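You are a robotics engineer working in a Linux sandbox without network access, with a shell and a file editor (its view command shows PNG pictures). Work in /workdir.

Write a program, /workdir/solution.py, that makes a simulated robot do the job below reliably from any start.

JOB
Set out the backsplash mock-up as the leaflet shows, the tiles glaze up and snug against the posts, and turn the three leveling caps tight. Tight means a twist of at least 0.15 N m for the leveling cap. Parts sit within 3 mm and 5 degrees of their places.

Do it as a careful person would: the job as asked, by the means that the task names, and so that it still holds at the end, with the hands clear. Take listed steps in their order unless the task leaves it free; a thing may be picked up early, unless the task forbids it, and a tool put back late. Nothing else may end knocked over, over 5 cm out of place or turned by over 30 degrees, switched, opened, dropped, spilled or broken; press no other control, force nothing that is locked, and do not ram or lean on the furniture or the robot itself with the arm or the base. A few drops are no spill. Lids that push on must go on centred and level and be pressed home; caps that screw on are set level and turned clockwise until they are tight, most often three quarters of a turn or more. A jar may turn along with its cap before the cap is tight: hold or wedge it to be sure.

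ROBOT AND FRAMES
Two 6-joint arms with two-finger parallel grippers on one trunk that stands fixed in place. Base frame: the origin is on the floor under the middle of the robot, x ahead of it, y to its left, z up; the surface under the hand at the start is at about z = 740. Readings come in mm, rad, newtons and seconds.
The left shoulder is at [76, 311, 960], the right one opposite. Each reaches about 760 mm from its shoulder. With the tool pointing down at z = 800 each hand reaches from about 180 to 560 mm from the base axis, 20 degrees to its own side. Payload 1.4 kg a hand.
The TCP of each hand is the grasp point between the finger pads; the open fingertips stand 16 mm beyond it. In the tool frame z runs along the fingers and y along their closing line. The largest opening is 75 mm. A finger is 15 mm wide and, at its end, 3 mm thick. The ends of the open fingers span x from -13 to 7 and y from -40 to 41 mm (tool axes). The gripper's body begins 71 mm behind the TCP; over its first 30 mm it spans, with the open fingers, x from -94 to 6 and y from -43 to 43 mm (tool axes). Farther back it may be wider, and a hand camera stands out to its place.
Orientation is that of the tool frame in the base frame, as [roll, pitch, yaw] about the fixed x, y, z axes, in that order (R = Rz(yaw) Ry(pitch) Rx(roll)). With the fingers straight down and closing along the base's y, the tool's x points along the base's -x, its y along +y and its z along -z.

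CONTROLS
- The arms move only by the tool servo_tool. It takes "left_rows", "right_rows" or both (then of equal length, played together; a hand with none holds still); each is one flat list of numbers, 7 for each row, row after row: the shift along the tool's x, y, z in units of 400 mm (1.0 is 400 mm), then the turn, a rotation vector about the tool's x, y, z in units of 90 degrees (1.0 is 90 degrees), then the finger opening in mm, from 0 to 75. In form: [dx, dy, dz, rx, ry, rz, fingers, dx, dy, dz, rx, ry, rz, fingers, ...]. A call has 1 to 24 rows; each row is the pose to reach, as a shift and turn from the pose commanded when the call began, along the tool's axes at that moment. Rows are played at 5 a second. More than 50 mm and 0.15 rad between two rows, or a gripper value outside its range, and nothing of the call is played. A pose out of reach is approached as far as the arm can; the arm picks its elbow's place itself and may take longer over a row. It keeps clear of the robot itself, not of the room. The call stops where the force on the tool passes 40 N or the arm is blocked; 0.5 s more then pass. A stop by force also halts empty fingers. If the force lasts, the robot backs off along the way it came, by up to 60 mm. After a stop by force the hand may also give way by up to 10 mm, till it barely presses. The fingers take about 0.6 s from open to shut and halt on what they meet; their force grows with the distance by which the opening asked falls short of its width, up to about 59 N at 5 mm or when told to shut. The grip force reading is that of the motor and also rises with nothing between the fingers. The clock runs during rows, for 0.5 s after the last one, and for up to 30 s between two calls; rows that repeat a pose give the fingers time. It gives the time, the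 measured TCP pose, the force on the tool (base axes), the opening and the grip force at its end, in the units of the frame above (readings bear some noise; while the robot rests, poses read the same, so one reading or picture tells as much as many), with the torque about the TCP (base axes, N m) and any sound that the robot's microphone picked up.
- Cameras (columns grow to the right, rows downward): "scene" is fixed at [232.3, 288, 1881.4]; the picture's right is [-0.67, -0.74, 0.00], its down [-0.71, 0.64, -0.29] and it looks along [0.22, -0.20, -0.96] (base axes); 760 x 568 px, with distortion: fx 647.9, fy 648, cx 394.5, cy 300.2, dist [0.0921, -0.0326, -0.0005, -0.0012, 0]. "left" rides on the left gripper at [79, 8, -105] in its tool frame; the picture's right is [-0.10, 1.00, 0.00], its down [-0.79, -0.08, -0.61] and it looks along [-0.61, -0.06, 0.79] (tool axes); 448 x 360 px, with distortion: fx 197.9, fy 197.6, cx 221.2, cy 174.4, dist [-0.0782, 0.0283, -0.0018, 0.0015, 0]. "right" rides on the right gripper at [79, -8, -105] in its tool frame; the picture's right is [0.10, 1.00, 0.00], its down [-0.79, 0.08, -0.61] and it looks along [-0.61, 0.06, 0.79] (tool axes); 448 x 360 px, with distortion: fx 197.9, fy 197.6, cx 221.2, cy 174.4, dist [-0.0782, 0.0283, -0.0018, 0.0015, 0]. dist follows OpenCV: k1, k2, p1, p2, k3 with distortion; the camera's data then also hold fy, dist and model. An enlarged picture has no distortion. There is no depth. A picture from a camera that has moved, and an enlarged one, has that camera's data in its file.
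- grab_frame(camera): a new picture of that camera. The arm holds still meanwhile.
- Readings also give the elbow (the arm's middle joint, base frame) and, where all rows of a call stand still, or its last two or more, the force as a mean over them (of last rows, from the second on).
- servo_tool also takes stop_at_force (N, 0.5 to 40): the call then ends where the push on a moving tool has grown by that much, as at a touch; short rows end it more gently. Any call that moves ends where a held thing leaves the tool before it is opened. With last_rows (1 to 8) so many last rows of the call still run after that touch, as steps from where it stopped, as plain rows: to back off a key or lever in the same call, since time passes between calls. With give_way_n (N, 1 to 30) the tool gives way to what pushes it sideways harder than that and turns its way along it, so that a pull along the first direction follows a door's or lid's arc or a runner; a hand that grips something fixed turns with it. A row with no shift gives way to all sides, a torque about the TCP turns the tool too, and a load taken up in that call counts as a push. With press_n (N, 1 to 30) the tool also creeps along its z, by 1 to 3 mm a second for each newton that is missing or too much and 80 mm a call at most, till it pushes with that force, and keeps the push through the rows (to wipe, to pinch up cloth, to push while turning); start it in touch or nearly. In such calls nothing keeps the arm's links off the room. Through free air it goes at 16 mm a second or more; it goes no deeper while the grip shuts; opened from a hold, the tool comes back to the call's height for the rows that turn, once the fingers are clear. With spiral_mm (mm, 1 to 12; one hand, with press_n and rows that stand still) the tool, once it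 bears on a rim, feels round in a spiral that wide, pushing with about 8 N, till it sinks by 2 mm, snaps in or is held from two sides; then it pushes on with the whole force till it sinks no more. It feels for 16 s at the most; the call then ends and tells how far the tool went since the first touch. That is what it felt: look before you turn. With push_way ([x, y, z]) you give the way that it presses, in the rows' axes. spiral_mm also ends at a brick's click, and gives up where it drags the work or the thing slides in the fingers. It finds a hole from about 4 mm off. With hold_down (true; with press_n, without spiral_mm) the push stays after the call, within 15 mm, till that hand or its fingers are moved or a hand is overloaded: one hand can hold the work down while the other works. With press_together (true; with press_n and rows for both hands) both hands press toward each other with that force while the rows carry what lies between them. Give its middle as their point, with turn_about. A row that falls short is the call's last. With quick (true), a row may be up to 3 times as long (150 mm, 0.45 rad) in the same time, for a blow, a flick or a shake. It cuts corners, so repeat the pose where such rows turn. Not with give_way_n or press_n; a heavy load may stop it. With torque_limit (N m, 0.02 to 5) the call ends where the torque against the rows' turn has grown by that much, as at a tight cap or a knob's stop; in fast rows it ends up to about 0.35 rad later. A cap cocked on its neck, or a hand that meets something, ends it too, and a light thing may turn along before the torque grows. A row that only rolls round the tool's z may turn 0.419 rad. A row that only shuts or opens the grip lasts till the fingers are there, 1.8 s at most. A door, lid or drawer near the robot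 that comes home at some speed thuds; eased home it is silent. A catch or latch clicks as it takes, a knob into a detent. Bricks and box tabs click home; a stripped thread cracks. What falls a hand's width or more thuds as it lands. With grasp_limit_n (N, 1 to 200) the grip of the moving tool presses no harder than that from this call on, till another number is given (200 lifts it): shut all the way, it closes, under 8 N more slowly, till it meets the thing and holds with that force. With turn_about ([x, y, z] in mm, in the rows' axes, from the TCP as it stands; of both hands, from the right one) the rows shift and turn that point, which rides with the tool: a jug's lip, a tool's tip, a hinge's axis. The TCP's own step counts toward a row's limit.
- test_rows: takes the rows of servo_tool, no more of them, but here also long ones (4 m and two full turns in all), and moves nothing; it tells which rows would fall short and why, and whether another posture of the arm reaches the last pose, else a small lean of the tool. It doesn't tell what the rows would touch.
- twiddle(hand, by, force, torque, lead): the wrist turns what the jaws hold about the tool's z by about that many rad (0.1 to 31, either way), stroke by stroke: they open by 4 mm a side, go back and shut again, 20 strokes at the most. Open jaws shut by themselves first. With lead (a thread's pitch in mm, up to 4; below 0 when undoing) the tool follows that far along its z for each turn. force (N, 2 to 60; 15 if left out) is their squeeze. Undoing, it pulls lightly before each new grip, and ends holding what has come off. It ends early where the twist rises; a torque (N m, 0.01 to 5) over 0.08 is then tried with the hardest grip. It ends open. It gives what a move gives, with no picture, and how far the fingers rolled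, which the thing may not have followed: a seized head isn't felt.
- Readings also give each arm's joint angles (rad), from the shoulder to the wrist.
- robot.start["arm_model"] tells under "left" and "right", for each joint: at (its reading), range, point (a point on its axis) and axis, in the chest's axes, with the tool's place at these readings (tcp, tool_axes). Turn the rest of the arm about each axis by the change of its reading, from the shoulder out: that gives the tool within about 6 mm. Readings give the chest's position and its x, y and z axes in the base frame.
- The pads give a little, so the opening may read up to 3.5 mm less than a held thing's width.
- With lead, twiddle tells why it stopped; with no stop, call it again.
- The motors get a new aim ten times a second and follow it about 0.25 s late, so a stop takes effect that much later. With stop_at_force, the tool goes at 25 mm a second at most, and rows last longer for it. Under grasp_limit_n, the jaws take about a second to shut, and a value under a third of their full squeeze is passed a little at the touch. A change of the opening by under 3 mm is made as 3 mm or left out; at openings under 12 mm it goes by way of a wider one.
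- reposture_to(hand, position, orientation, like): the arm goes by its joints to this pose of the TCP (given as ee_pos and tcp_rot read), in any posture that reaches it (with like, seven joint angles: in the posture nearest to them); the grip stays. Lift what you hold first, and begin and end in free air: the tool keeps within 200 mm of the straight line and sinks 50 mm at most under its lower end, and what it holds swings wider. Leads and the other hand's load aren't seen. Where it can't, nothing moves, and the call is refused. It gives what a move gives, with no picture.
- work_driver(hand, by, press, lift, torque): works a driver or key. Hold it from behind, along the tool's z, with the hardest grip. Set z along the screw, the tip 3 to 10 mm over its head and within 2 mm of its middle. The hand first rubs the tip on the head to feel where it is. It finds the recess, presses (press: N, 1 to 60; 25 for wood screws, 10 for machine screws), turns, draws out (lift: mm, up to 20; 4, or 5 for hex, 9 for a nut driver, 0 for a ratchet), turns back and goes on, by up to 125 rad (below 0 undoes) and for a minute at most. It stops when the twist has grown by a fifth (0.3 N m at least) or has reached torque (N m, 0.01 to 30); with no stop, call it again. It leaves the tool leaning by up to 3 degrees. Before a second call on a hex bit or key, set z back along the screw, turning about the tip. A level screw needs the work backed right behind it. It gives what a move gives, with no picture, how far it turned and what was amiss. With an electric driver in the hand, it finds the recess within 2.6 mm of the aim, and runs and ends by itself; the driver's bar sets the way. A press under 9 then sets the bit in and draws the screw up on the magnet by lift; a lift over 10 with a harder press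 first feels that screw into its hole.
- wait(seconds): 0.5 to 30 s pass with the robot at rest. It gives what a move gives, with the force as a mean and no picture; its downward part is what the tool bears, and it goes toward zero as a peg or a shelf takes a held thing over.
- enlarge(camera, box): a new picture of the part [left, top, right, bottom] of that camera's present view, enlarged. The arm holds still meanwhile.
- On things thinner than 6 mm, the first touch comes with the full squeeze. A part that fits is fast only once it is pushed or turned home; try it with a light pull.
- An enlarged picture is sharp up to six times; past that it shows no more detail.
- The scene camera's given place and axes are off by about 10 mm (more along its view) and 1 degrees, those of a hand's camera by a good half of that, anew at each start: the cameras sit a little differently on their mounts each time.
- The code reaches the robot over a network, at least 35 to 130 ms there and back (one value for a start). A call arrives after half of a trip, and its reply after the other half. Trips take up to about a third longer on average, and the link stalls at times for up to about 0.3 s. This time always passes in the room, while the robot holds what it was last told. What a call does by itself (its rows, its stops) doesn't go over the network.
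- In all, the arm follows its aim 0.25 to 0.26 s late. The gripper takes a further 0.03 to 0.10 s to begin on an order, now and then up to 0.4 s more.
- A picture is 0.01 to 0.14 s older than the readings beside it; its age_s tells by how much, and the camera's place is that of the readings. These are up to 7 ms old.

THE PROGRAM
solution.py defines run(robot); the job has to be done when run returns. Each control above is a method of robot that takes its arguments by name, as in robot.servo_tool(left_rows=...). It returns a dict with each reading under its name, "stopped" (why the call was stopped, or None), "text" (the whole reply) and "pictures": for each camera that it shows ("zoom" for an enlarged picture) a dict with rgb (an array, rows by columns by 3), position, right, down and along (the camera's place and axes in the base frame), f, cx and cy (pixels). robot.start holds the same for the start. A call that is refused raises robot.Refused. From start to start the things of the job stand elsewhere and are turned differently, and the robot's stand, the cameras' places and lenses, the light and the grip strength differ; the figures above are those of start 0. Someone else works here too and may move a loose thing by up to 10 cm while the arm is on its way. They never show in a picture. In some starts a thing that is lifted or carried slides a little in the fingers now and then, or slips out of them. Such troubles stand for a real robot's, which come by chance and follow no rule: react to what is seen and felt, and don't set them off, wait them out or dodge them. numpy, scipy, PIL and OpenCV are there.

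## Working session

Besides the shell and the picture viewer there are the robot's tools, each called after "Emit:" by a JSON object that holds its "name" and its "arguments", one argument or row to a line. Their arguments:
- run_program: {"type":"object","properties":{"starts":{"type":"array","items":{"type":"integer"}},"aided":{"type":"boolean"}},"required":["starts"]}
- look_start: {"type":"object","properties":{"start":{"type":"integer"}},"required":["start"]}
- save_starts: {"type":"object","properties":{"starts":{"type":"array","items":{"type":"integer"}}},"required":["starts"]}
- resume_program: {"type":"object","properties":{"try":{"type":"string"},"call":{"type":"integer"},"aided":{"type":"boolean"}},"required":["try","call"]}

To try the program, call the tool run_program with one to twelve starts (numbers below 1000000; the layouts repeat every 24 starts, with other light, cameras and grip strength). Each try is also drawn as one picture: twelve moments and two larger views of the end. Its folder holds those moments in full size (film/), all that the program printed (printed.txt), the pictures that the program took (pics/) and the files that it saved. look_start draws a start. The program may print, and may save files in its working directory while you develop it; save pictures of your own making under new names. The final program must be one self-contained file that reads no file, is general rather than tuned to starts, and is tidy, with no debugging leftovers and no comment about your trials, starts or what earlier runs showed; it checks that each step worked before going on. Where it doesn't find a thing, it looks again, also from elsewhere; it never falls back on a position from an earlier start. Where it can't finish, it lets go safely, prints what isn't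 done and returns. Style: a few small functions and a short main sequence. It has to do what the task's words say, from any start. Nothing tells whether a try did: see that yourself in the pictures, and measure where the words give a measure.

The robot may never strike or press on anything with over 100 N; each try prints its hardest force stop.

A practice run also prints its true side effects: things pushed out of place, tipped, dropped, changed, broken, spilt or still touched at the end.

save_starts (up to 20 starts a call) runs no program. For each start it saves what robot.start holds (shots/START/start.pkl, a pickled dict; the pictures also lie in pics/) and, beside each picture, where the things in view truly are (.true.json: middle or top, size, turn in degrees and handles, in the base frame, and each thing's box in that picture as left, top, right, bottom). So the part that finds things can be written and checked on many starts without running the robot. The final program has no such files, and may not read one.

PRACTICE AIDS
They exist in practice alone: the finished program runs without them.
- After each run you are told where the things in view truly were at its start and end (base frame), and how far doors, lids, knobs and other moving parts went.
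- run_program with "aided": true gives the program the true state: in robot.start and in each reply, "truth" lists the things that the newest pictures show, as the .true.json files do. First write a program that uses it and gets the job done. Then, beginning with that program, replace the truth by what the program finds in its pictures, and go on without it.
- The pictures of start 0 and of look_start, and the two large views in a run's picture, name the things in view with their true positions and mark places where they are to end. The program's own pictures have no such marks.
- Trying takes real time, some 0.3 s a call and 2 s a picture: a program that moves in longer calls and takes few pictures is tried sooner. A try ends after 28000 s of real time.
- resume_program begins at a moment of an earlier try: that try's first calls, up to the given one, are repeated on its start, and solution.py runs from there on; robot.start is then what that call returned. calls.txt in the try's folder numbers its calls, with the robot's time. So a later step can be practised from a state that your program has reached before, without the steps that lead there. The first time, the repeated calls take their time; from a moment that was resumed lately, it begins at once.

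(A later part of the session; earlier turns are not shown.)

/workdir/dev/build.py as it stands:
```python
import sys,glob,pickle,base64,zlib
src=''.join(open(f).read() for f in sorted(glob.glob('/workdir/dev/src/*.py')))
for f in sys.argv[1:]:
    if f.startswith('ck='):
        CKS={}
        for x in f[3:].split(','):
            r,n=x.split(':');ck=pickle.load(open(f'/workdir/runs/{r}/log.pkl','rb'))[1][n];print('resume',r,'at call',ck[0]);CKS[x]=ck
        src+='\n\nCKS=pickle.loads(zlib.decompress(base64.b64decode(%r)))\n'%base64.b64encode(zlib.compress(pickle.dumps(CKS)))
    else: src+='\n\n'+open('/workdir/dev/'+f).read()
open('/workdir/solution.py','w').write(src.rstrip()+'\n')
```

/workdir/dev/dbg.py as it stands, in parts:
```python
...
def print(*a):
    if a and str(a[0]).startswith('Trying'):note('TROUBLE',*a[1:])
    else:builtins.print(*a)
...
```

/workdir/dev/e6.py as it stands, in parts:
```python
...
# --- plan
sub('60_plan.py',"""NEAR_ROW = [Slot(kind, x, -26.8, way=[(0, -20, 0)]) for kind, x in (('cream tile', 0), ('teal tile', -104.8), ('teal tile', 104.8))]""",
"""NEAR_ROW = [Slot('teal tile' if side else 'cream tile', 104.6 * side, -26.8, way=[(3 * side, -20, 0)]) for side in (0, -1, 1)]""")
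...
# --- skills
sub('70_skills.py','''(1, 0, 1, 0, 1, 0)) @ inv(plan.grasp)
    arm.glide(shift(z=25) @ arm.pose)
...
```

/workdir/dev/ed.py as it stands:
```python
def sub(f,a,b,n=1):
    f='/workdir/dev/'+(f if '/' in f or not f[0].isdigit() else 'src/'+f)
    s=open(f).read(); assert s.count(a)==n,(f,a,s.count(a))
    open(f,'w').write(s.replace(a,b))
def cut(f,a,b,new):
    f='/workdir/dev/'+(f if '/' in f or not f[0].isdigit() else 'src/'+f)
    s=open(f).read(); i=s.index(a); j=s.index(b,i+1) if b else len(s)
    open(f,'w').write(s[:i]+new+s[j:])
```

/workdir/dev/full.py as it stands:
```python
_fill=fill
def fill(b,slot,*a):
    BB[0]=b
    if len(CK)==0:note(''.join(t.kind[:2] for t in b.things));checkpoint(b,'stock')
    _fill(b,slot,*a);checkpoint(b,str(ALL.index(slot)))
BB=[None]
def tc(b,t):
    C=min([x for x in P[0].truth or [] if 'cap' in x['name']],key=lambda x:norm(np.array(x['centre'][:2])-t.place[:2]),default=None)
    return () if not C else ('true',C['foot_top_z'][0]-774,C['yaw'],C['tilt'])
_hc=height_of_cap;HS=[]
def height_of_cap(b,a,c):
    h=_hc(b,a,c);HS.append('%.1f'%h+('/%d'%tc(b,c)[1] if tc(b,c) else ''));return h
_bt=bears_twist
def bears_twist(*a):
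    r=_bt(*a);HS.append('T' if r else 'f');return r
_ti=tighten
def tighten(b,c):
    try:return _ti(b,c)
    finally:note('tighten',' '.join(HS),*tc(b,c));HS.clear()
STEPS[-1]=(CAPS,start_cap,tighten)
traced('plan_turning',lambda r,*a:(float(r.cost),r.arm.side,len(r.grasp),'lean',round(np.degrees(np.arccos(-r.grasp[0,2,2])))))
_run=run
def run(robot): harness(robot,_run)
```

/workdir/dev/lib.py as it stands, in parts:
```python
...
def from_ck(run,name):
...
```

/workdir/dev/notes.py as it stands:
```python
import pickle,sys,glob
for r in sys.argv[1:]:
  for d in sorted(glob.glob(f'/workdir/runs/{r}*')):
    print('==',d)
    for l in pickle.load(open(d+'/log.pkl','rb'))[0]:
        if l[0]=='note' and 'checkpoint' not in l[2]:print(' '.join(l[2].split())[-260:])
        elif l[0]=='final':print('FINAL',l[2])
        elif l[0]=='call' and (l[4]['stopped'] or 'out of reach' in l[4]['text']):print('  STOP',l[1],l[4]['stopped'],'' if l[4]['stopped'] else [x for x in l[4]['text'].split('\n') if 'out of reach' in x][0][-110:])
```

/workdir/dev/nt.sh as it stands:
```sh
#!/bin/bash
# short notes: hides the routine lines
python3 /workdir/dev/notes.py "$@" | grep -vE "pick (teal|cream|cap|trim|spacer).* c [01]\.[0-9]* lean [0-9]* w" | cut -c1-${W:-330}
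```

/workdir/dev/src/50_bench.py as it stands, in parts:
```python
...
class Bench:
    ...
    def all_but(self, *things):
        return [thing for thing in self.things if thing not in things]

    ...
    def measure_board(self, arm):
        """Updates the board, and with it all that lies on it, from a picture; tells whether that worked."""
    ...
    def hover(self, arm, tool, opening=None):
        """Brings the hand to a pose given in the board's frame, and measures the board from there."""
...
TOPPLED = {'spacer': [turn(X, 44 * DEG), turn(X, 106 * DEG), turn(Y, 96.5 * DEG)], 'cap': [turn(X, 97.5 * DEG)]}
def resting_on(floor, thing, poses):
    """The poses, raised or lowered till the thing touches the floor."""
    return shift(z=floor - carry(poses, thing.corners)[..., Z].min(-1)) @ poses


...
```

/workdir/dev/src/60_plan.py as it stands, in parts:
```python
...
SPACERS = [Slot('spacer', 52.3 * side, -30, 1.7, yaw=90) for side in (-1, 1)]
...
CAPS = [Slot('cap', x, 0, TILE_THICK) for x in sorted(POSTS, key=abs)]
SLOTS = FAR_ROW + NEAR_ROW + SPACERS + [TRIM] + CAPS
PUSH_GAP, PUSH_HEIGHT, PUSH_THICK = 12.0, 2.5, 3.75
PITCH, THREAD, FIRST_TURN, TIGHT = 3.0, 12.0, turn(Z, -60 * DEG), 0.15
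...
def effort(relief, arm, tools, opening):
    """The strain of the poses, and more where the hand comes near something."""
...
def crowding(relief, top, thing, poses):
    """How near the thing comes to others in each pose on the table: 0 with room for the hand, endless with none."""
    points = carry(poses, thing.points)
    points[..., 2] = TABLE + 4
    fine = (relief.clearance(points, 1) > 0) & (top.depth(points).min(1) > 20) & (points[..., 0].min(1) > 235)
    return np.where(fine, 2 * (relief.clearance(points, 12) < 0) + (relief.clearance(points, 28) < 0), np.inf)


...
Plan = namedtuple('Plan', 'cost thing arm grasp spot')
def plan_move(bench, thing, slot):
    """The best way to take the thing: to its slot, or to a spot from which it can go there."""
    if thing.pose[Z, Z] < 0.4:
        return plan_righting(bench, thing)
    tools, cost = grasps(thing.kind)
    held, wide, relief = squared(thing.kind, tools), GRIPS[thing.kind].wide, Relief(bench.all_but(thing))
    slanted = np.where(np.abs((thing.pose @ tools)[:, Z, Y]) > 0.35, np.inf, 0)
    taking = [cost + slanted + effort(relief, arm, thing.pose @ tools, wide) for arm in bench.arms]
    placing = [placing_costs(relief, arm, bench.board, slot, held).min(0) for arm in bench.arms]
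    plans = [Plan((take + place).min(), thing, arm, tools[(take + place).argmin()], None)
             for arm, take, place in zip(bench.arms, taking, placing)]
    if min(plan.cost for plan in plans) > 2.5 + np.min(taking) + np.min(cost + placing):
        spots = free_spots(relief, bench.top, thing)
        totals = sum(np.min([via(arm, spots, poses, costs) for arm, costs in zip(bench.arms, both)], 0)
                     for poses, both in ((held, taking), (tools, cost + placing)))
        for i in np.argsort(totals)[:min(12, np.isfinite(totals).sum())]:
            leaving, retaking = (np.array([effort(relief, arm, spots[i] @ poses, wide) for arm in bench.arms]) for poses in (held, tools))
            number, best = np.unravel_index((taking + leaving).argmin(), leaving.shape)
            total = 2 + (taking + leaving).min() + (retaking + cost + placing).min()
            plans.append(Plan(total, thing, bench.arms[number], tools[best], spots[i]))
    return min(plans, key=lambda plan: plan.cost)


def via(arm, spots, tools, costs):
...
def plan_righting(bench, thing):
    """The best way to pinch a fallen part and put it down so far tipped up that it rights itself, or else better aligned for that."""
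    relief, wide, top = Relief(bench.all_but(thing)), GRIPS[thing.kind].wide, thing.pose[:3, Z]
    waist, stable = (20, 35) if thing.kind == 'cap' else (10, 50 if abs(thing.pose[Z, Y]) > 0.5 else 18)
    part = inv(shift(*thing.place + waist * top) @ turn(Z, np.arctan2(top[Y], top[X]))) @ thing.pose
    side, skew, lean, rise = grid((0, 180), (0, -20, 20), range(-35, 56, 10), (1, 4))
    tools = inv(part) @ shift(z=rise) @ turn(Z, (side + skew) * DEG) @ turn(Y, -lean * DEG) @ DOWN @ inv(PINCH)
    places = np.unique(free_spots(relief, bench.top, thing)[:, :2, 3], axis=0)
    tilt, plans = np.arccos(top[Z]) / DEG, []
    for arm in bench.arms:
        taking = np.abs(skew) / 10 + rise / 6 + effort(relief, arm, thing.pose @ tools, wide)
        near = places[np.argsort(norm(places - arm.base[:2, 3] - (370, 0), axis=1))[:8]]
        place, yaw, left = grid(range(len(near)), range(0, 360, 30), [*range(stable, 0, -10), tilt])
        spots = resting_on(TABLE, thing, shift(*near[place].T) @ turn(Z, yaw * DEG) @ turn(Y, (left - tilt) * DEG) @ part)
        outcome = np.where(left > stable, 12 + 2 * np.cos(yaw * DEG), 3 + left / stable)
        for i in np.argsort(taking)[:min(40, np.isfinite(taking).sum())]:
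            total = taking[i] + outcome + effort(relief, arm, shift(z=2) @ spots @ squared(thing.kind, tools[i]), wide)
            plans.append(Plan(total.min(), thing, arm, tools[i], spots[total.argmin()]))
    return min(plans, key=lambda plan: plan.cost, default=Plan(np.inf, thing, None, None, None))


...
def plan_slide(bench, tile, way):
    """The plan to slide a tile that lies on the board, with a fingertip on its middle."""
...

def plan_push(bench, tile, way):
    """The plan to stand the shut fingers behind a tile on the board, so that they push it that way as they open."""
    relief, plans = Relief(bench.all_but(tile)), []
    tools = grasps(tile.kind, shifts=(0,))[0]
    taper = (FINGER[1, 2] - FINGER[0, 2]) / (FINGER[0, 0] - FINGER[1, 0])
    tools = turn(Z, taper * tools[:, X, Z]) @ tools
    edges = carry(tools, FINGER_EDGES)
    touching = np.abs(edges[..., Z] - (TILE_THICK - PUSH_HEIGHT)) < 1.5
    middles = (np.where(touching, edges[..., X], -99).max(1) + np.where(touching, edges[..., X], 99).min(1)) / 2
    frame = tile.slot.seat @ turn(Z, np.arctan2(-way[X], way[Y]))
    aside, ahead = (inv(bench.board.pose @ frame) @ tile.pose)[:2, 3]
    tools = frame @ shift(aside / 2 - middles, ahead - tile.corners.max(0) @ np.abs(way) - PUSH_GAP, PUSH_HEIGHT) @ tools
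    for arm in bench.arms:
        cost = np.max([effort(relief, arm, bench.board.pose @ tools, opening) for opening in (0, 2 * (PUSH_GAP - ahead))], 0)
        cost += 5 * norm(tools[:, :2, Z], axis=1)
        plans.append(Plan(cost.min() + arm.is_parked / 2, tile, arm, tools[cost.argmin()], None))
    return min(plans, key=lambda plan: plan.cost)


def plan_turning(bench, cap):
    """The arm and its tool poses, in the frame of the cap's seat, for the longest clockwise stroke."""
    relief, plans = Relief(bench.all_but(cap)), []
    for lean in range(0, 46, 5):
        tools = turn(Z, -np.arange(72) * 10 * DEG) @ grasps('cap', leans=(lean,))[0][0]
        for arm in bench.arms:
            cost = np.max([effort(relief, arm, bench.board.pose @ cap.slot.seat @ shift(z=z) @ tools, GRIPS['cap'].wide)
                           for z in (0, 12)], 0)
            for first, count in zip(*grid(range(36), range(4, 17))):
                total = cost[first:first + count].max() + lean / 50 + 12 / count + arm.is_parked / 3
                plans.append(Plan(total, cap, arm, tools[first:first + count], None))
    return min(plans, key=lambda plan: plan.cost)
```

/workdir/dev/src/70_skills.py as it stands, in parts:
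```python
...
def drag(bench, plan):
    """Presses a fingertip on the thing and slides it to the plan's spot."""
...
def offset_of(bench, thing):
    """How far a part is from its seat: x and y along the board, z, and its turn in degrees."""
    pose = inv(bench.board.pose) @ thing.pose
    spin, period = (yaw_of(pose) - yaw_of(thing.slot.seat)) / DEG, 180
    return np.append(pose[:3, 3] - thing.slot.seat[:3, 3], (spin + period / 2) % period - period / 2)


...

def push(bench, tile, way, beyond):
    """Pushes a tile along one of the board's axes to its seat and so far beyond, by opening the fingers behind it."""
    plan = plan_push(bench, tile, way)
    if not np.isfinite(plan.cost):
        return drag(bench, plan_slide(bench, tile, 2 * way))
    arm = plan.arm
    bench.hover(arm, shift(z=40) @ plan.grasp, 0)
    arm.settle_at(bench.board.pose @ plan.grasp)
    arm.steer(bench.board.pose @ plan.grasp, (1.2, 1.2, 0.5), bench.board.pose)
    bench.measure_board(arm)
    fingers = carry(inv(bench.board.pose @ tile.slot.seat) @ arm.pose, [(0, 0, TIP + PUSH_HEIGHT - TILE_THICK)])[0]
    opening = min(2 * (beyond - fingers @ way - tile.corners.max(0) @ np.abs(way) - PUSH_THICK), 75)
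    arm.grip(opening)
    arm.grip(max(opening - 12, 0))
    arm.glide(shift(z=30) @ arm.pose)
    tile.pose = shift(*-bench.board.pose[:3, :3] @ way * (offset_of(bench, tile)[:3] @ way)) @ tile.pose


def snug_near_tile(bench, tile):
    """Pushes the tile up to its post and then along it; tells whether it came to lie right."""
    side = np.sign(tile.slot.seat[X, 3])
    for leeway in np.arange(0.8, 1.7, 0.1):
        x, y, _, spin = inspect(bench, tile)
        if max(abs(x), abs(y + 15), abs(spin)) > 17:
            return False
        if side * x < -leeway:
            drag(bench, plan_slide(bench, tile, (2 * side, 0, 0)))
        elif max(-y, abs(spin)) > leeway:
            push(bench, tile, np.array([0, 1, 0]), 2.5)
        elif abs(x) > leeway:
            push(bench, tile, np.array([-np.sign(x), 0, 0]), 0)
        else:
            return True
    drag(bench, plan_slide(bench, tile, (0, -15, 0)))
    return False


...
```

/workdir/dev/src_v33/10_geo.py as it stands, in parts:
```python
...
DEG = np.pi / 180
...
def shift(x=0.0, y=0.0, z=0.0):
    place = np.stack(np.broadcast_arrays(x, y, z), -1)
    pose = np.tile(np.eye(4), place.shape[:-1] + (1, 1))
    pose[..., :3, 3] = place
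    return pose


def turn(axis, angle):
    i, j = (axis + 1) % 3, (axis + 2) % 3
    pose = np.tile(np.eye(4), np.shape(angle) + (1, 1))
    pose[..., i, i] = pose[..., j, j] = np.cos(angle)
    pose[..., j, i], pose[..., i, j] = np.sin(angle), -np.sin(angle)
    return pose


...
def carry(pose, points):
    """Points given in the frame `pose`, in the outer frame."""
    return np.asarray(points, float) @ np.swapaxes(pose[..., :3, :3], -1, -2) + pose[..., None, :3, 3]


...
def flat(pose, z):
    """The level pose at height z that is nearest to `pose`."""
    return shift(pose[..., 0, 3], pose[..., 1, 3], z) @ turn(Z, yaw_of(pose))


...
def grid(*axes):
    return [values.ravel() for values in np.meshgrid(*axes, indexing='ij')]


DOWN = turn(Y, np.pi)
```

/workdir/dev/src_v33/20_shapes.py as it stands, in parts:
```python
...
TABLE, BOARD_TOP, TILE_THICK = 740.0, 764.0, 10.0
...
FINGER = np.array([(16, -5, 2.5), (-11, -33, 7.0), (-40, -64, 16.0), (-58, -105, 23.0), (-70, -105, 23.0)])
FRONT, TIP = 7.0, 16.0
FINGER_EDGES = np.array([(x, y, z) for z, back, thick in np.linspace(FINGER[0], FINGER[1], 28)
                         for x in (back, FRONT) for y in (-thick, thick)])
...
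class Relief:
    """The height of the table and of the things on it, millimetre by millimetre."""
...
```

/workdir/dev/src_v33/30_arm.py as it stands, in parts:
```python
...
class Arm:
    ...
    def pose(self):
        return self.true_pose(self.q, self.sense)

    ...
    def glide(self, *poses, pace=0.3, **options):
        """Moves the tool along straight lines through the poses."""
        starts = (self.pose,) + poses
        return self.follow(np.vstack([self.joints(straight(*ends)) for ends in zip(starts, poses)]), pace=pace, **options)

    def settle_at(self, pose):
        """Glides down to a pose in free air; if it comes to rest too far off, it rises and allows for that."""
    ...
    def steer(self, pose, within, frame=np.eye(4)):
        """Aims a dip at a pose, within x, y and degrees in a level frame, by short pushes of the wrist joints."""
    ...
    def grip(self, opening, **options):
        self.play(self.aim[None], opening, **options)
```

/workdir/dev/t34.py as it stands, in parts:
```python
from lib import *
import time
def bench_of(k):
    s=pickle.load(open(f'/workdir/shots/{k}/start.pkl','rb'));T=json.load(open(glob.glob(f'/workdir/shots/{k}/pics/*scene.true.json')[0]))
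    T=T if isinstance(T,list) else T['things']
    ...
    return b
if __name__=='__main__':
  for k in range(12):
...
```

```bash
cd /workdir/dev; cat > e7.py <<'EOF'
from ed import *
cut('60_plan.py','def plan_push(','def plan_turning(','''def plan_push(bench, tile, way):
    """The plan to stand the shut fingers behind a tile on the board, so that they push it that way as they open."""
    relief, plans = Relief(bench.all_but(tile)), []
    frame = tile.slot.seat @ turn(Z, np.arctan2(-way[X], way[Y]))
    aside, ahead = (inv(bench.board.pose @ frame) @ tile.pose)[:2, 3]
    spin, lean, roll = grid((0, 180), range(-30, 46, 5), (0, 6, 12, 18))
    stroke = PUSH_GAP - ahead
    tools, sinking = turn(Z, spin * DEG) @ turn(Y, -lean * DEG) @ DOWN, stroke * np.sin(roll * DEG)
    tools = turn(X, -roll * DEG) @ turn(Z, TAPER * tools[:, X, Z]) @ tools
    tools = shift(z=PUSH_HEIGHT + sinking - carry(tools, FINGER_EDGES)[..., Z].min(1)) @ tools
    edges = carry(tools, FINGER_EDGES)
    low, high = (extreme(edges, axis=1, initial=start, where=edges[..., Z:] < TILE_THICK) for extreme, start in ((np.min, 99), (np.max, -99)))
    behind = ahead - tile.corners.max(0) @ np.abs(way) - PUSH_GAP
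    tools = frame @ shift((aside - low[:, X] - high[:, X]) / 2, behind - high[:, Y]) @ tools
    for arm in bench.arms:
        cost = np.max([effort(relief, arm, bench.board.pose @ tools, opening) for opening in (0, 2 * stroke)], 0)
        cost += np.where(sinking < 4.5, np.abs(lean) / 12 + roll / 8, np.inf)
        plans.append(Plan(cost.min() + arm.is_parked / 2, tile, arm, tools[cost.argmin()], None))
    return min(plans, key=lambda plan: plan.cost)


''')
sub('60_plan.py',"PUSH_GAP, PUSH_HEIGHT, PUSH_THICK = 12.0, 2.5, 3.75","PUSH_GAP, PUSH_HEIGHT = 8.0, 2.5")
sub('20_shapes.py',"FRONT, TIP = 7.0, 16.0","FRONT, TIP, TAPER = 7.0, 16.0, 1 / 6")
cut('70_skills.py','def push(','def snug_near_tile(','''def push(bench, tile, way, beyond):
    """Pushes a tile along one of the board's axes to its seat and so far beyond, by opening the fingers behind it."""
    plan, move = plan_push(bench, tile, way), way * -(offset_of(bench, tile)[:3] @ way)
    if not np.isfinite(plan.cost):
        return drag(bench, plan_slide(bench, tile, move + beyond * way))
    arm, openings = plan.arm, np.arange(0, 76, 5)
    bench.hover(arm, shift(z=40) @ plan.grasp, 0)
    arm.settle_at(bench.board.pose @ plan.grasp)
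    arm.steer(bench.board.pose @ plan.grasp, (1.2, 1.2, 0.5), bench.board.pose)
    bench.measure_board(arm)
    edges = FINGER_EDGES + np.multiply.outer(openings / 2, np.sign(FINGER_EDGES) * (0, 1, 0))
    edges = carry(inv(bench.board.pose @ tile.slot.seat) @ arm.pose, edges)
    reaches = np.where(edges[..., Z] < TILE_THICK + 0.5, edges @ way, -999).max(1)
    arm.grip(np.interp(beyond - tile.corners.max(0) @ np.abs(way), reaches, openings))
    arm.grip(max(arm.opening - 12, 0))
    arm.glide(shift(z=30) @ arm.pose)
    tile.pose = shift(*bench.board.pose[:3, :3] @ move) @ tile.pose


''')
EOF
python3 e7.py; python3 t34.py; cat > t35.py <<'EOF'
from t34 import *
b=from_ck('033_start5','stock')
rng=np.random.default_rng(0)
for kind in ('spacer','cap'):
  t=[x for x in b.things if x.kind==kind][0]
  for fi,fall in enumerate(TOPPLED[kind]):
    res=[]
    for n in range(8):
        while True:
            p=shift(rng.uniform(280,620),rng.uniform(-450,450),740)
            if crowding(Relief(b.all_but(t)),b.top,t,p[None])[0]==0:break
        t.pose=resting_on(TABLE,t,p@turn(Z,rng.uniform(0,6.3))@fall);out='(%d,%d)'%tuple(p[:2,3]);t0=time.time()
        for k in range(3):
            pl=plan_move(b,t,SPACERS[0] if kind=='spacer' else CAPS[0])
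            if not np.isfinite(pl.cost):out+=' inf';break
            w=t.pose@pl.grasp;out+=' %.1f%s L%d'%(pl.cost,pl.arm.side[0],np.degrees(np.arccos(-w[2,2])))
            if pl.spot is None:out+=' direct';break
            tl=np.degrees(np.arccos(pl.spot[2,2]));out+='>%d'%tl
            if tl<60:break
            t.pose=pl.spot
        res.append(out+' %.1fs'%(time.time()-t0))
    print(kind,fi,' | '.join(res))
EOF
python3 t35.py
```

```text
0 [477.  31.] -95 y 0.0l x 0.0l x 0.9r y 0.0l x 0.0l y 0.5r x 0.5r
1 [466. -37.] -90 y 0.3l x 0.4l x 0.5r y 0.0l x 0.0l y 0.5r x 0.5r
2 [ 468. -120.] -90 y 0.5r x 0.5r x 0.5r y 0.0l x 0.1l y 0.5r x 0.5r
3 [ 425. -186.] 16 y 0.5r x 0.5r x 0.5r y 0.5r x 0.5r y 1.5r x 2.4r
4 [ 489. -131.] -94 y 0.5r x 0.9r x 0.5r y 0.5l x 0.9l y 0.5r x 0.5r
5 [474. -83.] -88 y 0.5r x 1.1r x 0.5r y 0.0l x 0.0l y 0.5r x 0.5r
6 [460.  73.] -89 y 0.0l x 0.0l x 0.5l y 0.0l x 0.0l y 0.2l x 0.5r
7 [486. -82.] -86 y 0.5r x 1.3r x 0.5r y 0.0l x 0.0l y 0.5r x 0.5r
8 [468.  80.] -90 y 0.0l x 0.0l x 0.6l y 0.0l x 0.0l y 0.1l x 0.5r
9 [538.  36.] -91 y 0.3l x 1.0l x 2.2r y 0.0l x 0.4l y 0.5r x 1.2r
10 [490.  67.] -86 y 0.0l x 0.0l x 1.3l y 0.0l x 0.0l y 0.5r x 0.8r
11 [488. -70.] -97 y 0.5r x 1.3l x 0.5r y 0.0l x 0.4l y 0.5r x 0.5r
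spacer 0 (293,-435) inf 0.1s | (280,321) 1.2l L28 direct 0.1s | (289,-338) inf 0.1s | (582,390) 4.8l L13 direct 0.1s | (358,-403) 1.3r L23 direct 0.1s | (347,-368) 1.1r L49 direct 0.1s | (493,384) 1.6l L4 direct 0.1s | (618,404) inf 0.1s
spacer 1 (521,388) 5.4l L5>49 0.3s | (527,384) 3.8l L45>29 0.4s | (285,327) 3.8l L35>30 0.4s | (605,-316) 5.8r L45>29 0.2s | (552,381) 11.6l L15>106 3.8l L35>29 0.5s | (454,386) 3.8l L35>29 0.3s | (322,-190) 3.8l L45>30 0.5s | (468,278) 3.8l L45>30 0.4s
spacer 2 (283,-121) 10.2l L5>96 4.2l L45>18 0.6s | (518,399) 11.5l L5>96 4.2l L34>17 0.4s | (446,428) 4.2l L34>17 0.2s | (573,343) 4.2l L45>18 0.2s | (507,412) 11.3l L5>96 4.2l L34>18 0.6s | (534,324) 5.7l L34>18 0.3s | (346,23) 10.2l L5>96 4.2l L45>17 0.6s | (310,433) 10.2l L5>96 4.2l L45>18 0.4s
cap 0 (340,-100) 3.9r L35>25 0.4s | (540,373) 11.3l L14>97 3.6l L34>15 0.5s | (305,-386) 5.6r L34>15 0.3s | (616,-285) 5.6r L45>15 0.1s | (502,372) 4.3l L14>34 0.3s | (318,-83) 3.9r L35>24 0.5s | (533,316) 11.3l L14>97 3.6l L34>14 0.5s | (536,372) 5.4l L4>35 0.3s
```

```bash
cd /workdir/dev; python3 - <<'EOF'
from ed import *
sub('60_plan.py','''    if thing.pose[Z, Z] < 0.4:
        return plan_righting(bench, thing)
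''','')
sub('60_plan.py','''            plans.append(Plan(total, thing, bench.arms[number], tools[best], spots[i]))
''','''            plans.append(Plan(total, thing, bench.arms[number], tools[best], spots[i]))
    if thing.kind in TOPPLED and thing.pose[Z, Z] < 0.9 and min(plan.cost for plan in plans) == np.inf:
        return plan_righting(bench, thing)
''')
sub('60_plan.py',"outcome = np.where(left > stable, 12 + 2 * np.cos(yaw * DEG), 3 + left / stable)","outcome = np.where(left > stable, 12, 4 + left / stable) + np.cos(yaw * DEG)")
sub('t35.py',"if tl<60:break\n            t.pose=pl.spot","if tl<60 and (kind=='cap' or fi==2 or tl<3):break\n            t.pose=pl.spot if tl>60 else resting_on(TABLE,t,flat(pl.spot,740)@turn(X,np.sign(pl.spot[2,1])*44*DEG))")
EOF
python3 t35.py
```

```text
spacer 0 (293,-435) 3.8r L4>29 2.8r L14 direct 0.7s | (280,321) 1.2l L28 direct 0.1s | (289,-338) 3.8r L4>29 2.8r L14 direct 0.6s | (582,390) 4.8l L13 direct 0.1s | (358,-403) 1.3r L23 direct 0.1s | (347,-368) 1.1r L49 direct 0.1s | (493,384) 1.6l L4 direct 0.1s | (618,404) 5.9l L45>40 1.2l L28 direct 0.3s
spacer 1 (521,388) 6.4l L5>49 1.2l L28 direct 0.5s | (527,384) 4.2l L45>49 2.3l L49 direct 0.6s | (285,327) 4.5l L35>40 1.2l L28 direct 0.5s | (605,-316) 6.0r L45>40 2.8r L14 direct 0.3s | (552,381) 12.1l L15>106 4.2l L45>49 2.3l L49 direct 0.8s | (454,386) 4.8l L35>29 1.2l L28 direct 0.5s | (322,-190) 4.2l L45>50 2.3l L49 direct 0.7s | (468,278) 4.2l L45>50 2.3l L49 direct 0.5s
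spacer 2 (283,-121) 11.2l L5>96 4.7l L45>18 0.9s | (518,399) 12.0l L5>96 4.7l L45>17 0.8s | (446,428) 4.7l L45>17 0.4s | (573,343) 4.7l L45>18 0.4s | (507,412) 11.8l L5>96 4.7l L45>18 0.9s | (534,324) 6.7l L34>18 0.4s | (346,23) 11.2l L5>96 4.7l L45>17 0.8s | (310,433) 11.2l L5>96 4.7l L45>18 0.5s
cap 0 (340,-100) 4.0r L35>25 1.2s | (540,373) 11.8l L14>97 3.7l L45>15 1.9s | (305,-386) 6.3r L24>35 1.3s | (616,-285) 5.7r L45>15 0.9s | (502,372) 5.0l L25>34 1.4s | (318,-83) 4.0r L35>24 1.7s | (533,316) 11.8l L14>97 3.7l L45>14 2.7s | (536,372) 6.2l L35>25 1.3s
```

```bash
cd /workdir/dev; echo "STEPS.pop()" > nocap.py; python3 build.py dbg.py full.py nocap.py
```

```text
(no output)
```

Emit:
{"name": "run_program", "arguments": {
  "starts": [4,6,3,7],
  "aided": true
}}

```text
start 4: the program ran to its end; ended at 236 s after 123 calls; force stops 0; side effects: none; picture: runs/034_start4/film.png
truly, at the start (base frame, mm): tile mock-up board middle [489.0, -131.0, 769.0], turned -94.0 degrees; cream half tile middle [625.0, -418.0, 745.0], turned 7.0 degrees; teal subway tile middle [318.0, 44.0, 745.0], turned -92.0 degrees; teal subway tile middle [532.0, 404.0, 745.0], turned -107.0 degrees; cream half tile middle [513.0, -560.0, 745.0], turned -31.0 degrees; teal subway tile middle [647.0, 248.0, 745.0], turned 6.0 degrees; cream subway tile middle [440.0, 139.0, 745.0], turned 83.0 degrees; teal subway tile middle [308.0, 255.0, 745.0], turned -90.0 degrees; joint spacer middle [665.0, -502.0, 752.0], turned -22.0 degrees; joint spacer middle [439.0, -376.0, 749.0], turned -169.0 degrees; edge trim middle [688.0, -291.0, 745.0], turned -86.0 degrees; leveling cap middle [263.0, -218.0, 757.0], turned 99.0 degrees; leveling cap middle [440.0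, -468.0, 757.0], turned 47.0 degrees; leveling cap middle [388.0, -564.0, 757.0], turned -13.0 degrees
truly, at the end (base frame, mm): tile mock-up board middle [489.0, -131.0, 769.0], turned -94.0 degrees; cream half tile middle [625.0, -418.0, 745.0], turned 7.0 degrees; teal subway tile middle [327.0, -82.0, 745.0], turned -121.0 degrees; teal subway tile middle [532.0, 404.0, 745.0], turned -107.0 degrees; cream half tile middle [513.0, -560.0, 745.0], turned -31.0 degrees; teal subway tile middle [647.0, 248.0, 745.0], turned 6.0 degrees; cream subway tile middle [440.0, 139.0, 745.0], turned 83.0 degrees; teal subway tile middle [308.0, 255.0, 745.0], turned -90.0 degrees; joint spacer middle [665.0, -502.0, 752.0], turned -22.0 degrees; joint spacer middle [439.0, -376.0, 749.0], turned -169.0 degrees; edge trim middle [688.0, -291.0, 745.0], turned -86.0 degrees; leveling cap middle [263.0, -218.0, 757.0], turned 99.0 degrees; leveling cap middle [440.0, -468.0, 757.0], turned 47.0 degrees; leveling cap middle [388.0, -564.0, 757.0], turned -13.0 degrees
Stopped: row 3 steps farther than a row can; nothing moved.  Not done: the teal tile at (-52, 27) on the board; the teal tile at (52, 27) on the board; the half tile at (-130, 27) on the board; the half tile at (130, 27) on the board; the cream tile at (0, -27) on the board; the teal tile at (-105, -27) on the board; the teal tile at (105, -27) on the board; the spacer at (-52, -30) on the board; the spacer at (52, -30) on the board; the trim at (0, -60) on the board; the cap at (0, 0) on the board; the cap at (-104, 0) on the board; the cap at (104, 0) on the board.
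calls 121 t 236.3

start 6: the program ran to its end; ended at 772 s after 412 calls; force stops 0; side effects: none; picture: runs/034_start6/film.png
truly, at the start (base frame, mm): tile mock-up board middle [460.0, 73.0, 769.0], turned -89.0 degrees; cream half tile middle [531.0, -298.0, 745.0], turned 142.0 degrees; teal subway tile middle [280.0, 293.0, 745.0], turned 122.0 degrees; teal subway tile middle [343.0, 448.0, 745.0], turned 136.0 degrees; cream half tile middle [442.0, -373.0, 745.0], turned -71.0 degrees; teal subway tile middle [621.0, 325.0, 745.0], turned 141.0 degrees; cream subway tile middle [476.0, 377.0, 745.0], turned -84.0 degrees; teal subway tile middle [468.0, 556.0, 745.0], turned -91.0 degrees; joint spacer middle [650.0, -244.0, 752.0], turned -73.0 degrees; joint spacer middle [337.0, -131.0, 752.0], turned 137.0 degrees; edge trim middle [653.0, 54.0, 745.0], turned -88.0 degrees; leveling cap middle [313.0, -31.0, 757.0], turned -121.0 degrees; leveling cap middle [272.0, -132.0, 757.0], turned 114.0 degrees; leveling cap middle [297.0, -275.0, 757.0], turned -62.0 degrees
truly, at the end (base frame, mm): tile mock-up board middle [460.0, 73.0, 769.0], turned -89.0 degrees; cream half tile middle [484.0, 204.0, 769.0], turned -89.0 degrees; teal subway tile middle [430.0, 177.0, 769.0], turned -89.0 degrees; teal subway tile middle [486.0, 126.0, 769.0], turned 91.0 degrees; cream half tile middle [490.0, -56.0, 769.0], turned 91.0 degrees; teal subway tile middle [436.0, -33.0, 769.0], turned 91.0 degrees; cream subway tile middle [433.0, 71.0, 769.0], turned 91.0 degrees; teal subway tile middle [488.0, 22.0, 769.0], turned 91.0 degrees; joint spacer middle [430.0, 123.0, 778.0], turned -89.0 degrees; joint spacer middle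 [431.0, 19.0, 778.0], turned 91.0 degrees; edge trim middle [653.0, 54.0, 745.0], turned -88.0 degrees; leveling cap middle [313.0, -31.0, 757.0], turned -121.0 degrees; leveling cap middle [297.0, -275.0, 757.0], turned -62.0 degrees
Stopped: the trim at (0, -60) on the board is not in place.  Not done: the trim at (0, -60) on the board; the cap at (0, 0) on the board; the cap at (-104, 0) on the board; the cap at (104, 0) on the board.
calls 411 t 772.3

start 3: the program ran to its end; ended at 1529 s after 820 calls; force stops 0; side effects: none; picture: runs/034_start3/film.png
truly, at the start (base frame, mm): tile mock-up board middle [425.0, -186.0, 769.0], turned 16.0 degrees; cream half tile middle [732.0, -585.0, 745.0], turned 57.0 degrees; teal subway tile middle [346.0, 7.0, 745.0], turned -175.0 degrees; teal subway tile middle [618.0, 244.0, 745.0], turned 87.0 degrees; cream half tile middle [542.0, -626.0, 745.0], turned -133.0 degrees; teal subway tile middle [693.0, 39.0, 745.0], turned 28.0 degrees; cream subway tile middle [520.0, 47.0, 745.0], turned -85.0 degrees; teal subway tile middle [500.0, 254.0, 745.0], turned -144.0 degrees; joint spacer middle [382.0, -364.0, 752.0], turned -115.0 degrees; joint spacer middle [506.0, -367.0, 752.0], turned 67.0 degrees; edge trim middle [713.0, -209.0, 745.0], turned 86.0 degrees; leveling cap middle [263.0, -405.0, 757.0], turned 106.0 degrees; leveling cap middle [327.0, -387.0, 757.0], turned 153.0 degrees; leveling cap middle [388.0, -415.0, 757.0], turned -15.0 degrees
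truly, at the end (base frame, mm): tile mock-up board middle [425.0, -186.0, 769.0], turned 16.0 degrees; cream half tile middle [541.0, -123.0, 769.0], turned -163.0 degrees; teal subway tile middle [367.0, -175.0, 769.0], turned -163.0 degrees; teal subway tile middle [330.0, -242.0, 769.0], turned -163.0 degrees; cream half tile middle [293.0, -196.0, 769.0], turned -164.0 degrees; teal subway tile middle [534.0, -181.0, 769.0], turned 17.0 degrees; cream subway tile middle [432.0, -212.0, 769.0], turned -163.0 degrees; teal subway tile middle [467.0, -145.0, 769.0], turned -164.0 degrees; joint spacer middle [482.0, -199.0, 778.0], turned -163.0 degrees; joint spacer middle [380.0, -230.0, 778.0], turned -163.0 degrees; edge trim middle [456.0, -238.0, 774.0], turned 17.0 degrees; leveling cap middle [263.0, -405.0, 757.0], turned 106.0 degrees; leveling cap middle [327.0, -387.0, 757.0], turned 153.0 degrees; leveling cap middle [388.0, -415.0, 757.0], turned -15.0 degrees
calls 819 t 1529.4

start 7: the program ran to its end; ended at 859 s after 451 calls; force stops 0; side effects: none; picture: runs/034_start7/film.png
truly, at the start (base frame, mm): tile mock-up board middle [486.0, -82.0, 769.0], turned -86.0 degrees; cream half tile middle [764.0, -390.0, 745.0], turned -14.0 degrees; teal subway tile middle [311.0, 116.0, 745.0], turned 14.0 degrees; teal subway tile middle [578.0, 372.0, 745.0], turned -85.0 degrees; cream half tile middle [543.0, -455.0, 745.0], turned 1.0 degrees; teal subway tile middle [647.0, 229.0, 745.0], turned -93.0 degrees; cream subway tile middle [443.0, 192.0, 745.0], turned -88.0 degrees; teal subway tile middle [457.0, 329.0, 745.0], turned -55.0 degrees; joint spacer middle [715.0, -258.0, 752.0], turned 172.0 degrees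; joint spacer middle [685.0, -315.0, 752.0], turned -103.0 degrees; edge trim middle [642.0, -72.0, 745.0], turned -103.0 degrees; leveling cap middle [386.0, -340.0, 757.0], turned 169.0 degrees; leveling cap middle [466.0, -319.0, 757.0], turned -146.0 degrees; leveling cap middle [403.0, -499.0, 757.0], turned 69.0 degrees
truly, at the end (base frame, mm): tile mock-up board middle [484.0, -83.0, 769.0], turned -85.0 degrees; cream half tile middle [522.0, -210.0, 769.0], turned 95.0 degrees; teal subway tile middle [516.0, -133.0, 769.0], turned 95.0 degrees; teal subway tile middle [449.0, 19.0, 769.0], turned -85.0 degrees; cream half tile middle [500.0, 48.0, 769.0], turned 94.0 degrees; teal subway tile middle [465.0, -189.0, 769.0], turned -85.0 degrees; cream subway tile middle [458.0, -85.0, 769.0], turned -85.0 degrees; teal subway tile middle [507.0, -29.0, 769.0], turned -85.0 degrees; joint spacer middle [448.0, -33.0, 778.0], turned -85.0 degrees; joint spacer middle [458.0, -137.0, 778.0], turned -85.0 degrees; edge trim middle [422.0, -89.0, 774.0], turned -84.0 degrees; leveling cap middle [386.0, -340.0, 757.0], turned 169.0 degrees; leveling cap middle [466.0, -319.0, 757.0], turned -146.0 degrees; leveling cap middle [403.0, -499.0, 757.0], turned 69.0 degrees
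Stopped: the trim at (0, -60) on the board is not in place.  Not done: the trim at (0, -60) on the board; the cap at (0, 0) on the board; the cap at (-104, 0) on the board; the cap at (104, 0) on the board.
calls 450 t 859.0
```

```bash
cd /workdir/dev; W=170 ./nt.sh 034_start4 034_start6 034_start7
```

```text
== /workdir/runs/034_start4
[70 t127] boletetetetecrhahatrspspcacacabl
[105 t203] inspect teal tile [-52. 27.] [ 0. 9.2 0.2 -0.9] true-me [-0.8 1.4 -0.2 -0.1 0. ]
FINAL te -- | te -- | ha -- | ha -- | cr -- | te -- | te -- | sp -- | sp -- | tr -- | ca -- | ca -- | ca --
== /workdir/runs/034_start6
[68 t127] boletetetetecrhahatrspspcacacabl
[73 t142] examine teal tile True [653.5 287.1] vs exp [-51.1 8.1 -0.1]
[103 t196] inspect teal tile [-52. 27.] [-0.3 0.4 -0. 0.1] true-me [-0.3 -0.3 0. -0.1 0. ]
[116 t229] held [0.8] [ 1. 0.5 0.6 0. -2. 0.4]
[128 t250] inspect teal tile [52. 27.] [-0.8 0.5 -0.1 0. ] true-me [ 0.3 -0.2 0.1 -0. 0. ]
[142 t283] pick half tile r c 2.14 lean 5 stage w 49.10 exp 50 [ 0.3 0. 0.6 0. -0.3 0. ]
[158 t320] pick half tile l c 0.14 lean 0 w 49.10 exp 50 [-1.7 0. -0.9 0. -0.1 0. ]
[175 t350] inspect half tile [-130. 27.] [-0.5 0. 0.3 -0. ] true-me [-0.2 -0.6 -0.3 0. 0. ]
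[184 t371] pick half tile r c 0.33 lean 25 w 48.80 exp 50 [ 0. 0. 0.1 0. -0.2 -0. ]
[200 t401] inspect half tile [130. 27.] [ 0.3 -0.3 0.2 -0.4] true-me [-0.6 1.2 -0.2 0.4 0. ]
[226 t451] inspect cream tile [ 0. -27.] [ 1.6 -19.6 -0.1 0.1] true-me [-0.4 -0.6 0.1 -0.1 0. ]
[233 t463] push [0 1] [('l', np.float64(50.94761315069774))]
[236 t467] inspect cream tile [ 0. -27.] [ 1.1 0.4 -0. 0.1] true-me [ 0.4 -0.6 0. -0.1 0. ]
[245 t482] push [-1. 0.] [('l', np.float64(5.202072051199206))]
[248 t484] inspect cream tile [ 0. -27.] [-0. 0.2 -0. 0.1] true-me [ 0.6 -0.4 0. -0.1 0. ]
[277 t530] inspect teal tile [-105. -27.] [ -3.2 -19.4 -0. -0.3] true-me [-0. -0.9 0. 0.3 0. ]
[284 t543] push [0 1] [('l', np.float64(49.191907542613166))]
[287 t547] inspect teal tile [-105. -27.] [-3.8 -0.6 0. -0.2] true-me [-0.1 -0.7 -0. 0.2 0. ]
[296 t561] push [1. 0.] [('l', np.float64(10.860548392559501))]
[299 t563] inspect teal tile [-105. -27.] [-0.3 -0.4 0. -0.1] true-me [ 0.4 -1. -0. 0.1 0. ]
[321 t600] inspect teal tile [105. -27.] [ 2.4 -18.8 -0.2 0. ] true-me [ 1.2 0.7 0.2 -0. 0. ]
[334 t625] push [0 1] [('l', np.float64(46.58640866992179))]
[337 t628] inspect teal tile [105. -27.] [ 2.9 0.6 -0.1 -0.1] true-me [0. 0.3 0.1 0.1 0. ]
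[347 t650] push [-1. 0.] [('r', np.float64(11.012819782622024))]
[350 t653] inspect teal tile [105. -27.] [-0.5 0.3 0. -0.2] true-me [ 0.5 0.7 -0. 0.2 0. ]
[364 t691] find_joint [49.8 53.8]
[368 t697] lower_into 7.12 [ 53.3 -31.3 2.8] [-0.8 -0.2 -0.2]
[374 t705] inspect spacer [ 52. -30.] [ 0.4 -0.3 -0.1 -0.5] true-me [0.8 0.4 0.4 0.5 0. ]
[386 t726] find_joint [-53.7 -50.3]
[397 t741] lower_into 6.81 [-51.8 -31. 3.2] [-0. -0.8 -0.1]
[406 t760] inspect spacer [-52. -30.] [ 1.6 1.2 0.1 -0.3] true-me [ 0.2 -0.3 0.2 0.3 0. ]
[408 t763] TROUBLE the left arm cannot reach there
[408 t763] TROUBLE the left arm cannot reach there
[408 t763] TROUBLE the left arm cannot reach there
[408 t763] TROUBLE the left arm cannot reach there
[408 t763] TROUBLE the left arm cannot reach there
[408 t763] TROUBLE the left arm cannot reach there
[408 t763] TROUBLE the left arm cannot reach there
[408 t763] TROUBLE the left arm cannot reach there
FINAL te -0.5,0.1,z0,0 | te -0.5,0.3,z0,0 | ha -0.8,-0.5,z0,0 | ha -0.3,0.9,z0,0 | cr 1.5,-0.2,z0,0 | te -0.5,-1.4,z0,0 | te 1.6,1.0,z0,0 | sp 1.8,0.9,z2,0 | sp 1.2,0.1,z
== /workdir/runs/034_start7
[69 t129] boletetetetecrhahatrspspcacacabl
[101 t194] inspect teal tile [-52. 27.] [-1. 2.4 0. 0.4] true-me [ 0.9 -0.5 -0. 0.6 0. ]
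[112 t216] drag teal tile l to [499.8 -38.1] got [493.5 -34.8]
[115 t221] inspect teal tile [-52. 27.] [-0.1 0.7 -0.4 -0.2] true-me [-0.2 -0.8 0.4 0.2 0. ]
[140 t276] inspect teal tile [52. 27.] [-0. -0.1 0.1 -0. ] true-me [ 0.1 0.8 -0.1 0. 0. ]
[150 t295] pick half tile r c 1.11 lean 35 w 49.00 exp 50 [-1.7 0. -0.4 0. -0.3 0. ]
[166 t322] inspect half tile [-130. 27.] [ 0.1 0.1 0.2 -0.4] true-me [ 0.6 0.4 -0.2 -0.6 0. ]
[178 t352] drag half tile r to [ 610.7 -487. ] got [ 604.4 -493.6]
[187 t368] pick half tile r c 0.45 lean 30 w 48.80 exp 50 [-0.2 0. 0.3 0. 0.2 0. ]
[203 t396] inspect half tile [130. 27.] [ 0.2 -0.3 0.1 -0.1] true-me [-0.2 0.3 -0.1 0.1 0. ]
[209 t410] examine cream tile True [531. 168.8] vs exp [-17.4 -89.1 -1.4]
[235 t459] inspect cream tile [ 0. -27.] [ 1.1 -19.7 -0. -0. ] true-me [-0.1 0.2 0. 0. 0. ]
[244 t475] push [0 1] [('r', np.float64(48.54273732794684))]
[247 t478] inspect cream tile [ 0. -27.] [ 2.4 -0.7 -0.1 -0.1] true-me [0.3 0.2 0.1 0.1 0. ]
[257 t494] push [-1. 0.] [('r', np.float64(7.909705663155357))]
[260 t496] inspect cream tile [ 0. -27.] [-0. -0.7 -0.1 -0.2] true-me [-0.4 0.4 0.1 0.2 0. ]
[276 t535] pick teal tile l c 2.13 lean 5 w 49.20 [ 0. 0. -1.5 0. 0.1 0. ]
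[280 t545] held [0.81] [ 2.6 -0.4 -0.1 -0.2 -0.1 -0.1]
[290 t558] inspect teal tile [-105. -27.] [ -0.9 -19.3 -0.1 0.1] true-me [ 1. 0. 0.1 -0.1 0. ]
[297 t569] push [0 1] [('l', np.float64(49.082253555911585))]
[300 t572] inspect teal tile [-105. -27.] [-1.3 0.5 -0. 0.2] true-me [ 0.3 0.4 0. -0.2 0. ]
[307 t583] push [1. 0.] [('l', np.float64(6.106774908102565))]
[310 t586] inspect teal tile [-105. -27.] [-0.9 0.4 -0. 0.1] true-me [ 0.8 0.4 0. -0.1 0. ]
[320 t609] drag teal tile l to [551.4 249.5] got [544. 250.6]
[322 t614] examine teal tile True [551.4 249.6] vs exp [-0.4 -7.4 22.6]
[333 t636] held [0.94] [-3.2 -0.2 0.5 0.1 -0.2 -0.1]
[347 t661] inspect teal tile [105. -27.] [ 0.3 -20.5 -0.3 -0.2] true-me [ 0.3 -0.1 0.3 0.2 0. ]
[356 t678] push [0 1] [('r', np.float64(50.408411549608125))]
[359 t683] inspect teal tile [105. -27.] [-0.6 -0.7 -0.2 0.1] true-me [-0. -0.7 0.2 -0.1 0. ]
[363 t697] examine spacer True [ 671.6 -330.5] vs exp [ 8.5 0.6 -176. ]
[376 t725] find_joint [49.9 53.9]
[382 t735] lower_into 4.31 [ 52.1 -32.1 5.6] [-0.7 -0.4 -0.1]
[388 t743] inspect spacer [ 52. -30.] [-0.7 -0.6 0.1 0.6] true-me [ 0.9 -0.1 0.2 -0.6 0. ]
[404 t774] pick spacer r c 2.60 lean 40 w 17.10 [-1.5 0. -0. -0. 0.2 -0. ]
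[410 t783] find_joint [-54.6 -49.5]
[417 t792] lower_into 5.27 [-52.3 -30.9 4.8] [-0.3 0.7 0.1]
[423 t801] inspect spacer [-52. -30.] [-1.9 -0.7 -0. 0. ] true-me [ 1.3 -0.8 0.3 -0. 0. ]
[432 t818] pick trim r c 2.10 lean 37 w 13.00 [-0.2 -0. 1. 0. -0.1 0. ]
[448 t844] inspect trim [ 0. -60.] [ 3.3 -1.2 0. 0.4] true-me [-2.7 -1.1 -0. 0.6 2. ]
[448 t844] TROUBLE the trim is out of reach
[448 t844] TROUBLE the trim is out of reach
[448 t844] TROUBLE the trim is out of reach
[448 t844] TROUBLE the trim is out of reach
[448 t844] TROUBLE the trim is out of reach
[448 t844] TROUBLE the trim is out of reach
[448 t844] TROUBLE the trim is out of reach
FINAL te 0.2,0.8,z0,0 | te 0.6,0.7,z0,0 | ha 0.7,0.6,z0,-1 | ha 0.0,-0.0,z0,0 | cr -0.3,0.7,z0,0 | te -0.7,0.8,z0,0 | te -0.1,-1.4,z0,0 | sp -0.6,-1.5,z2,0 | sp -0.8,-0.6
```

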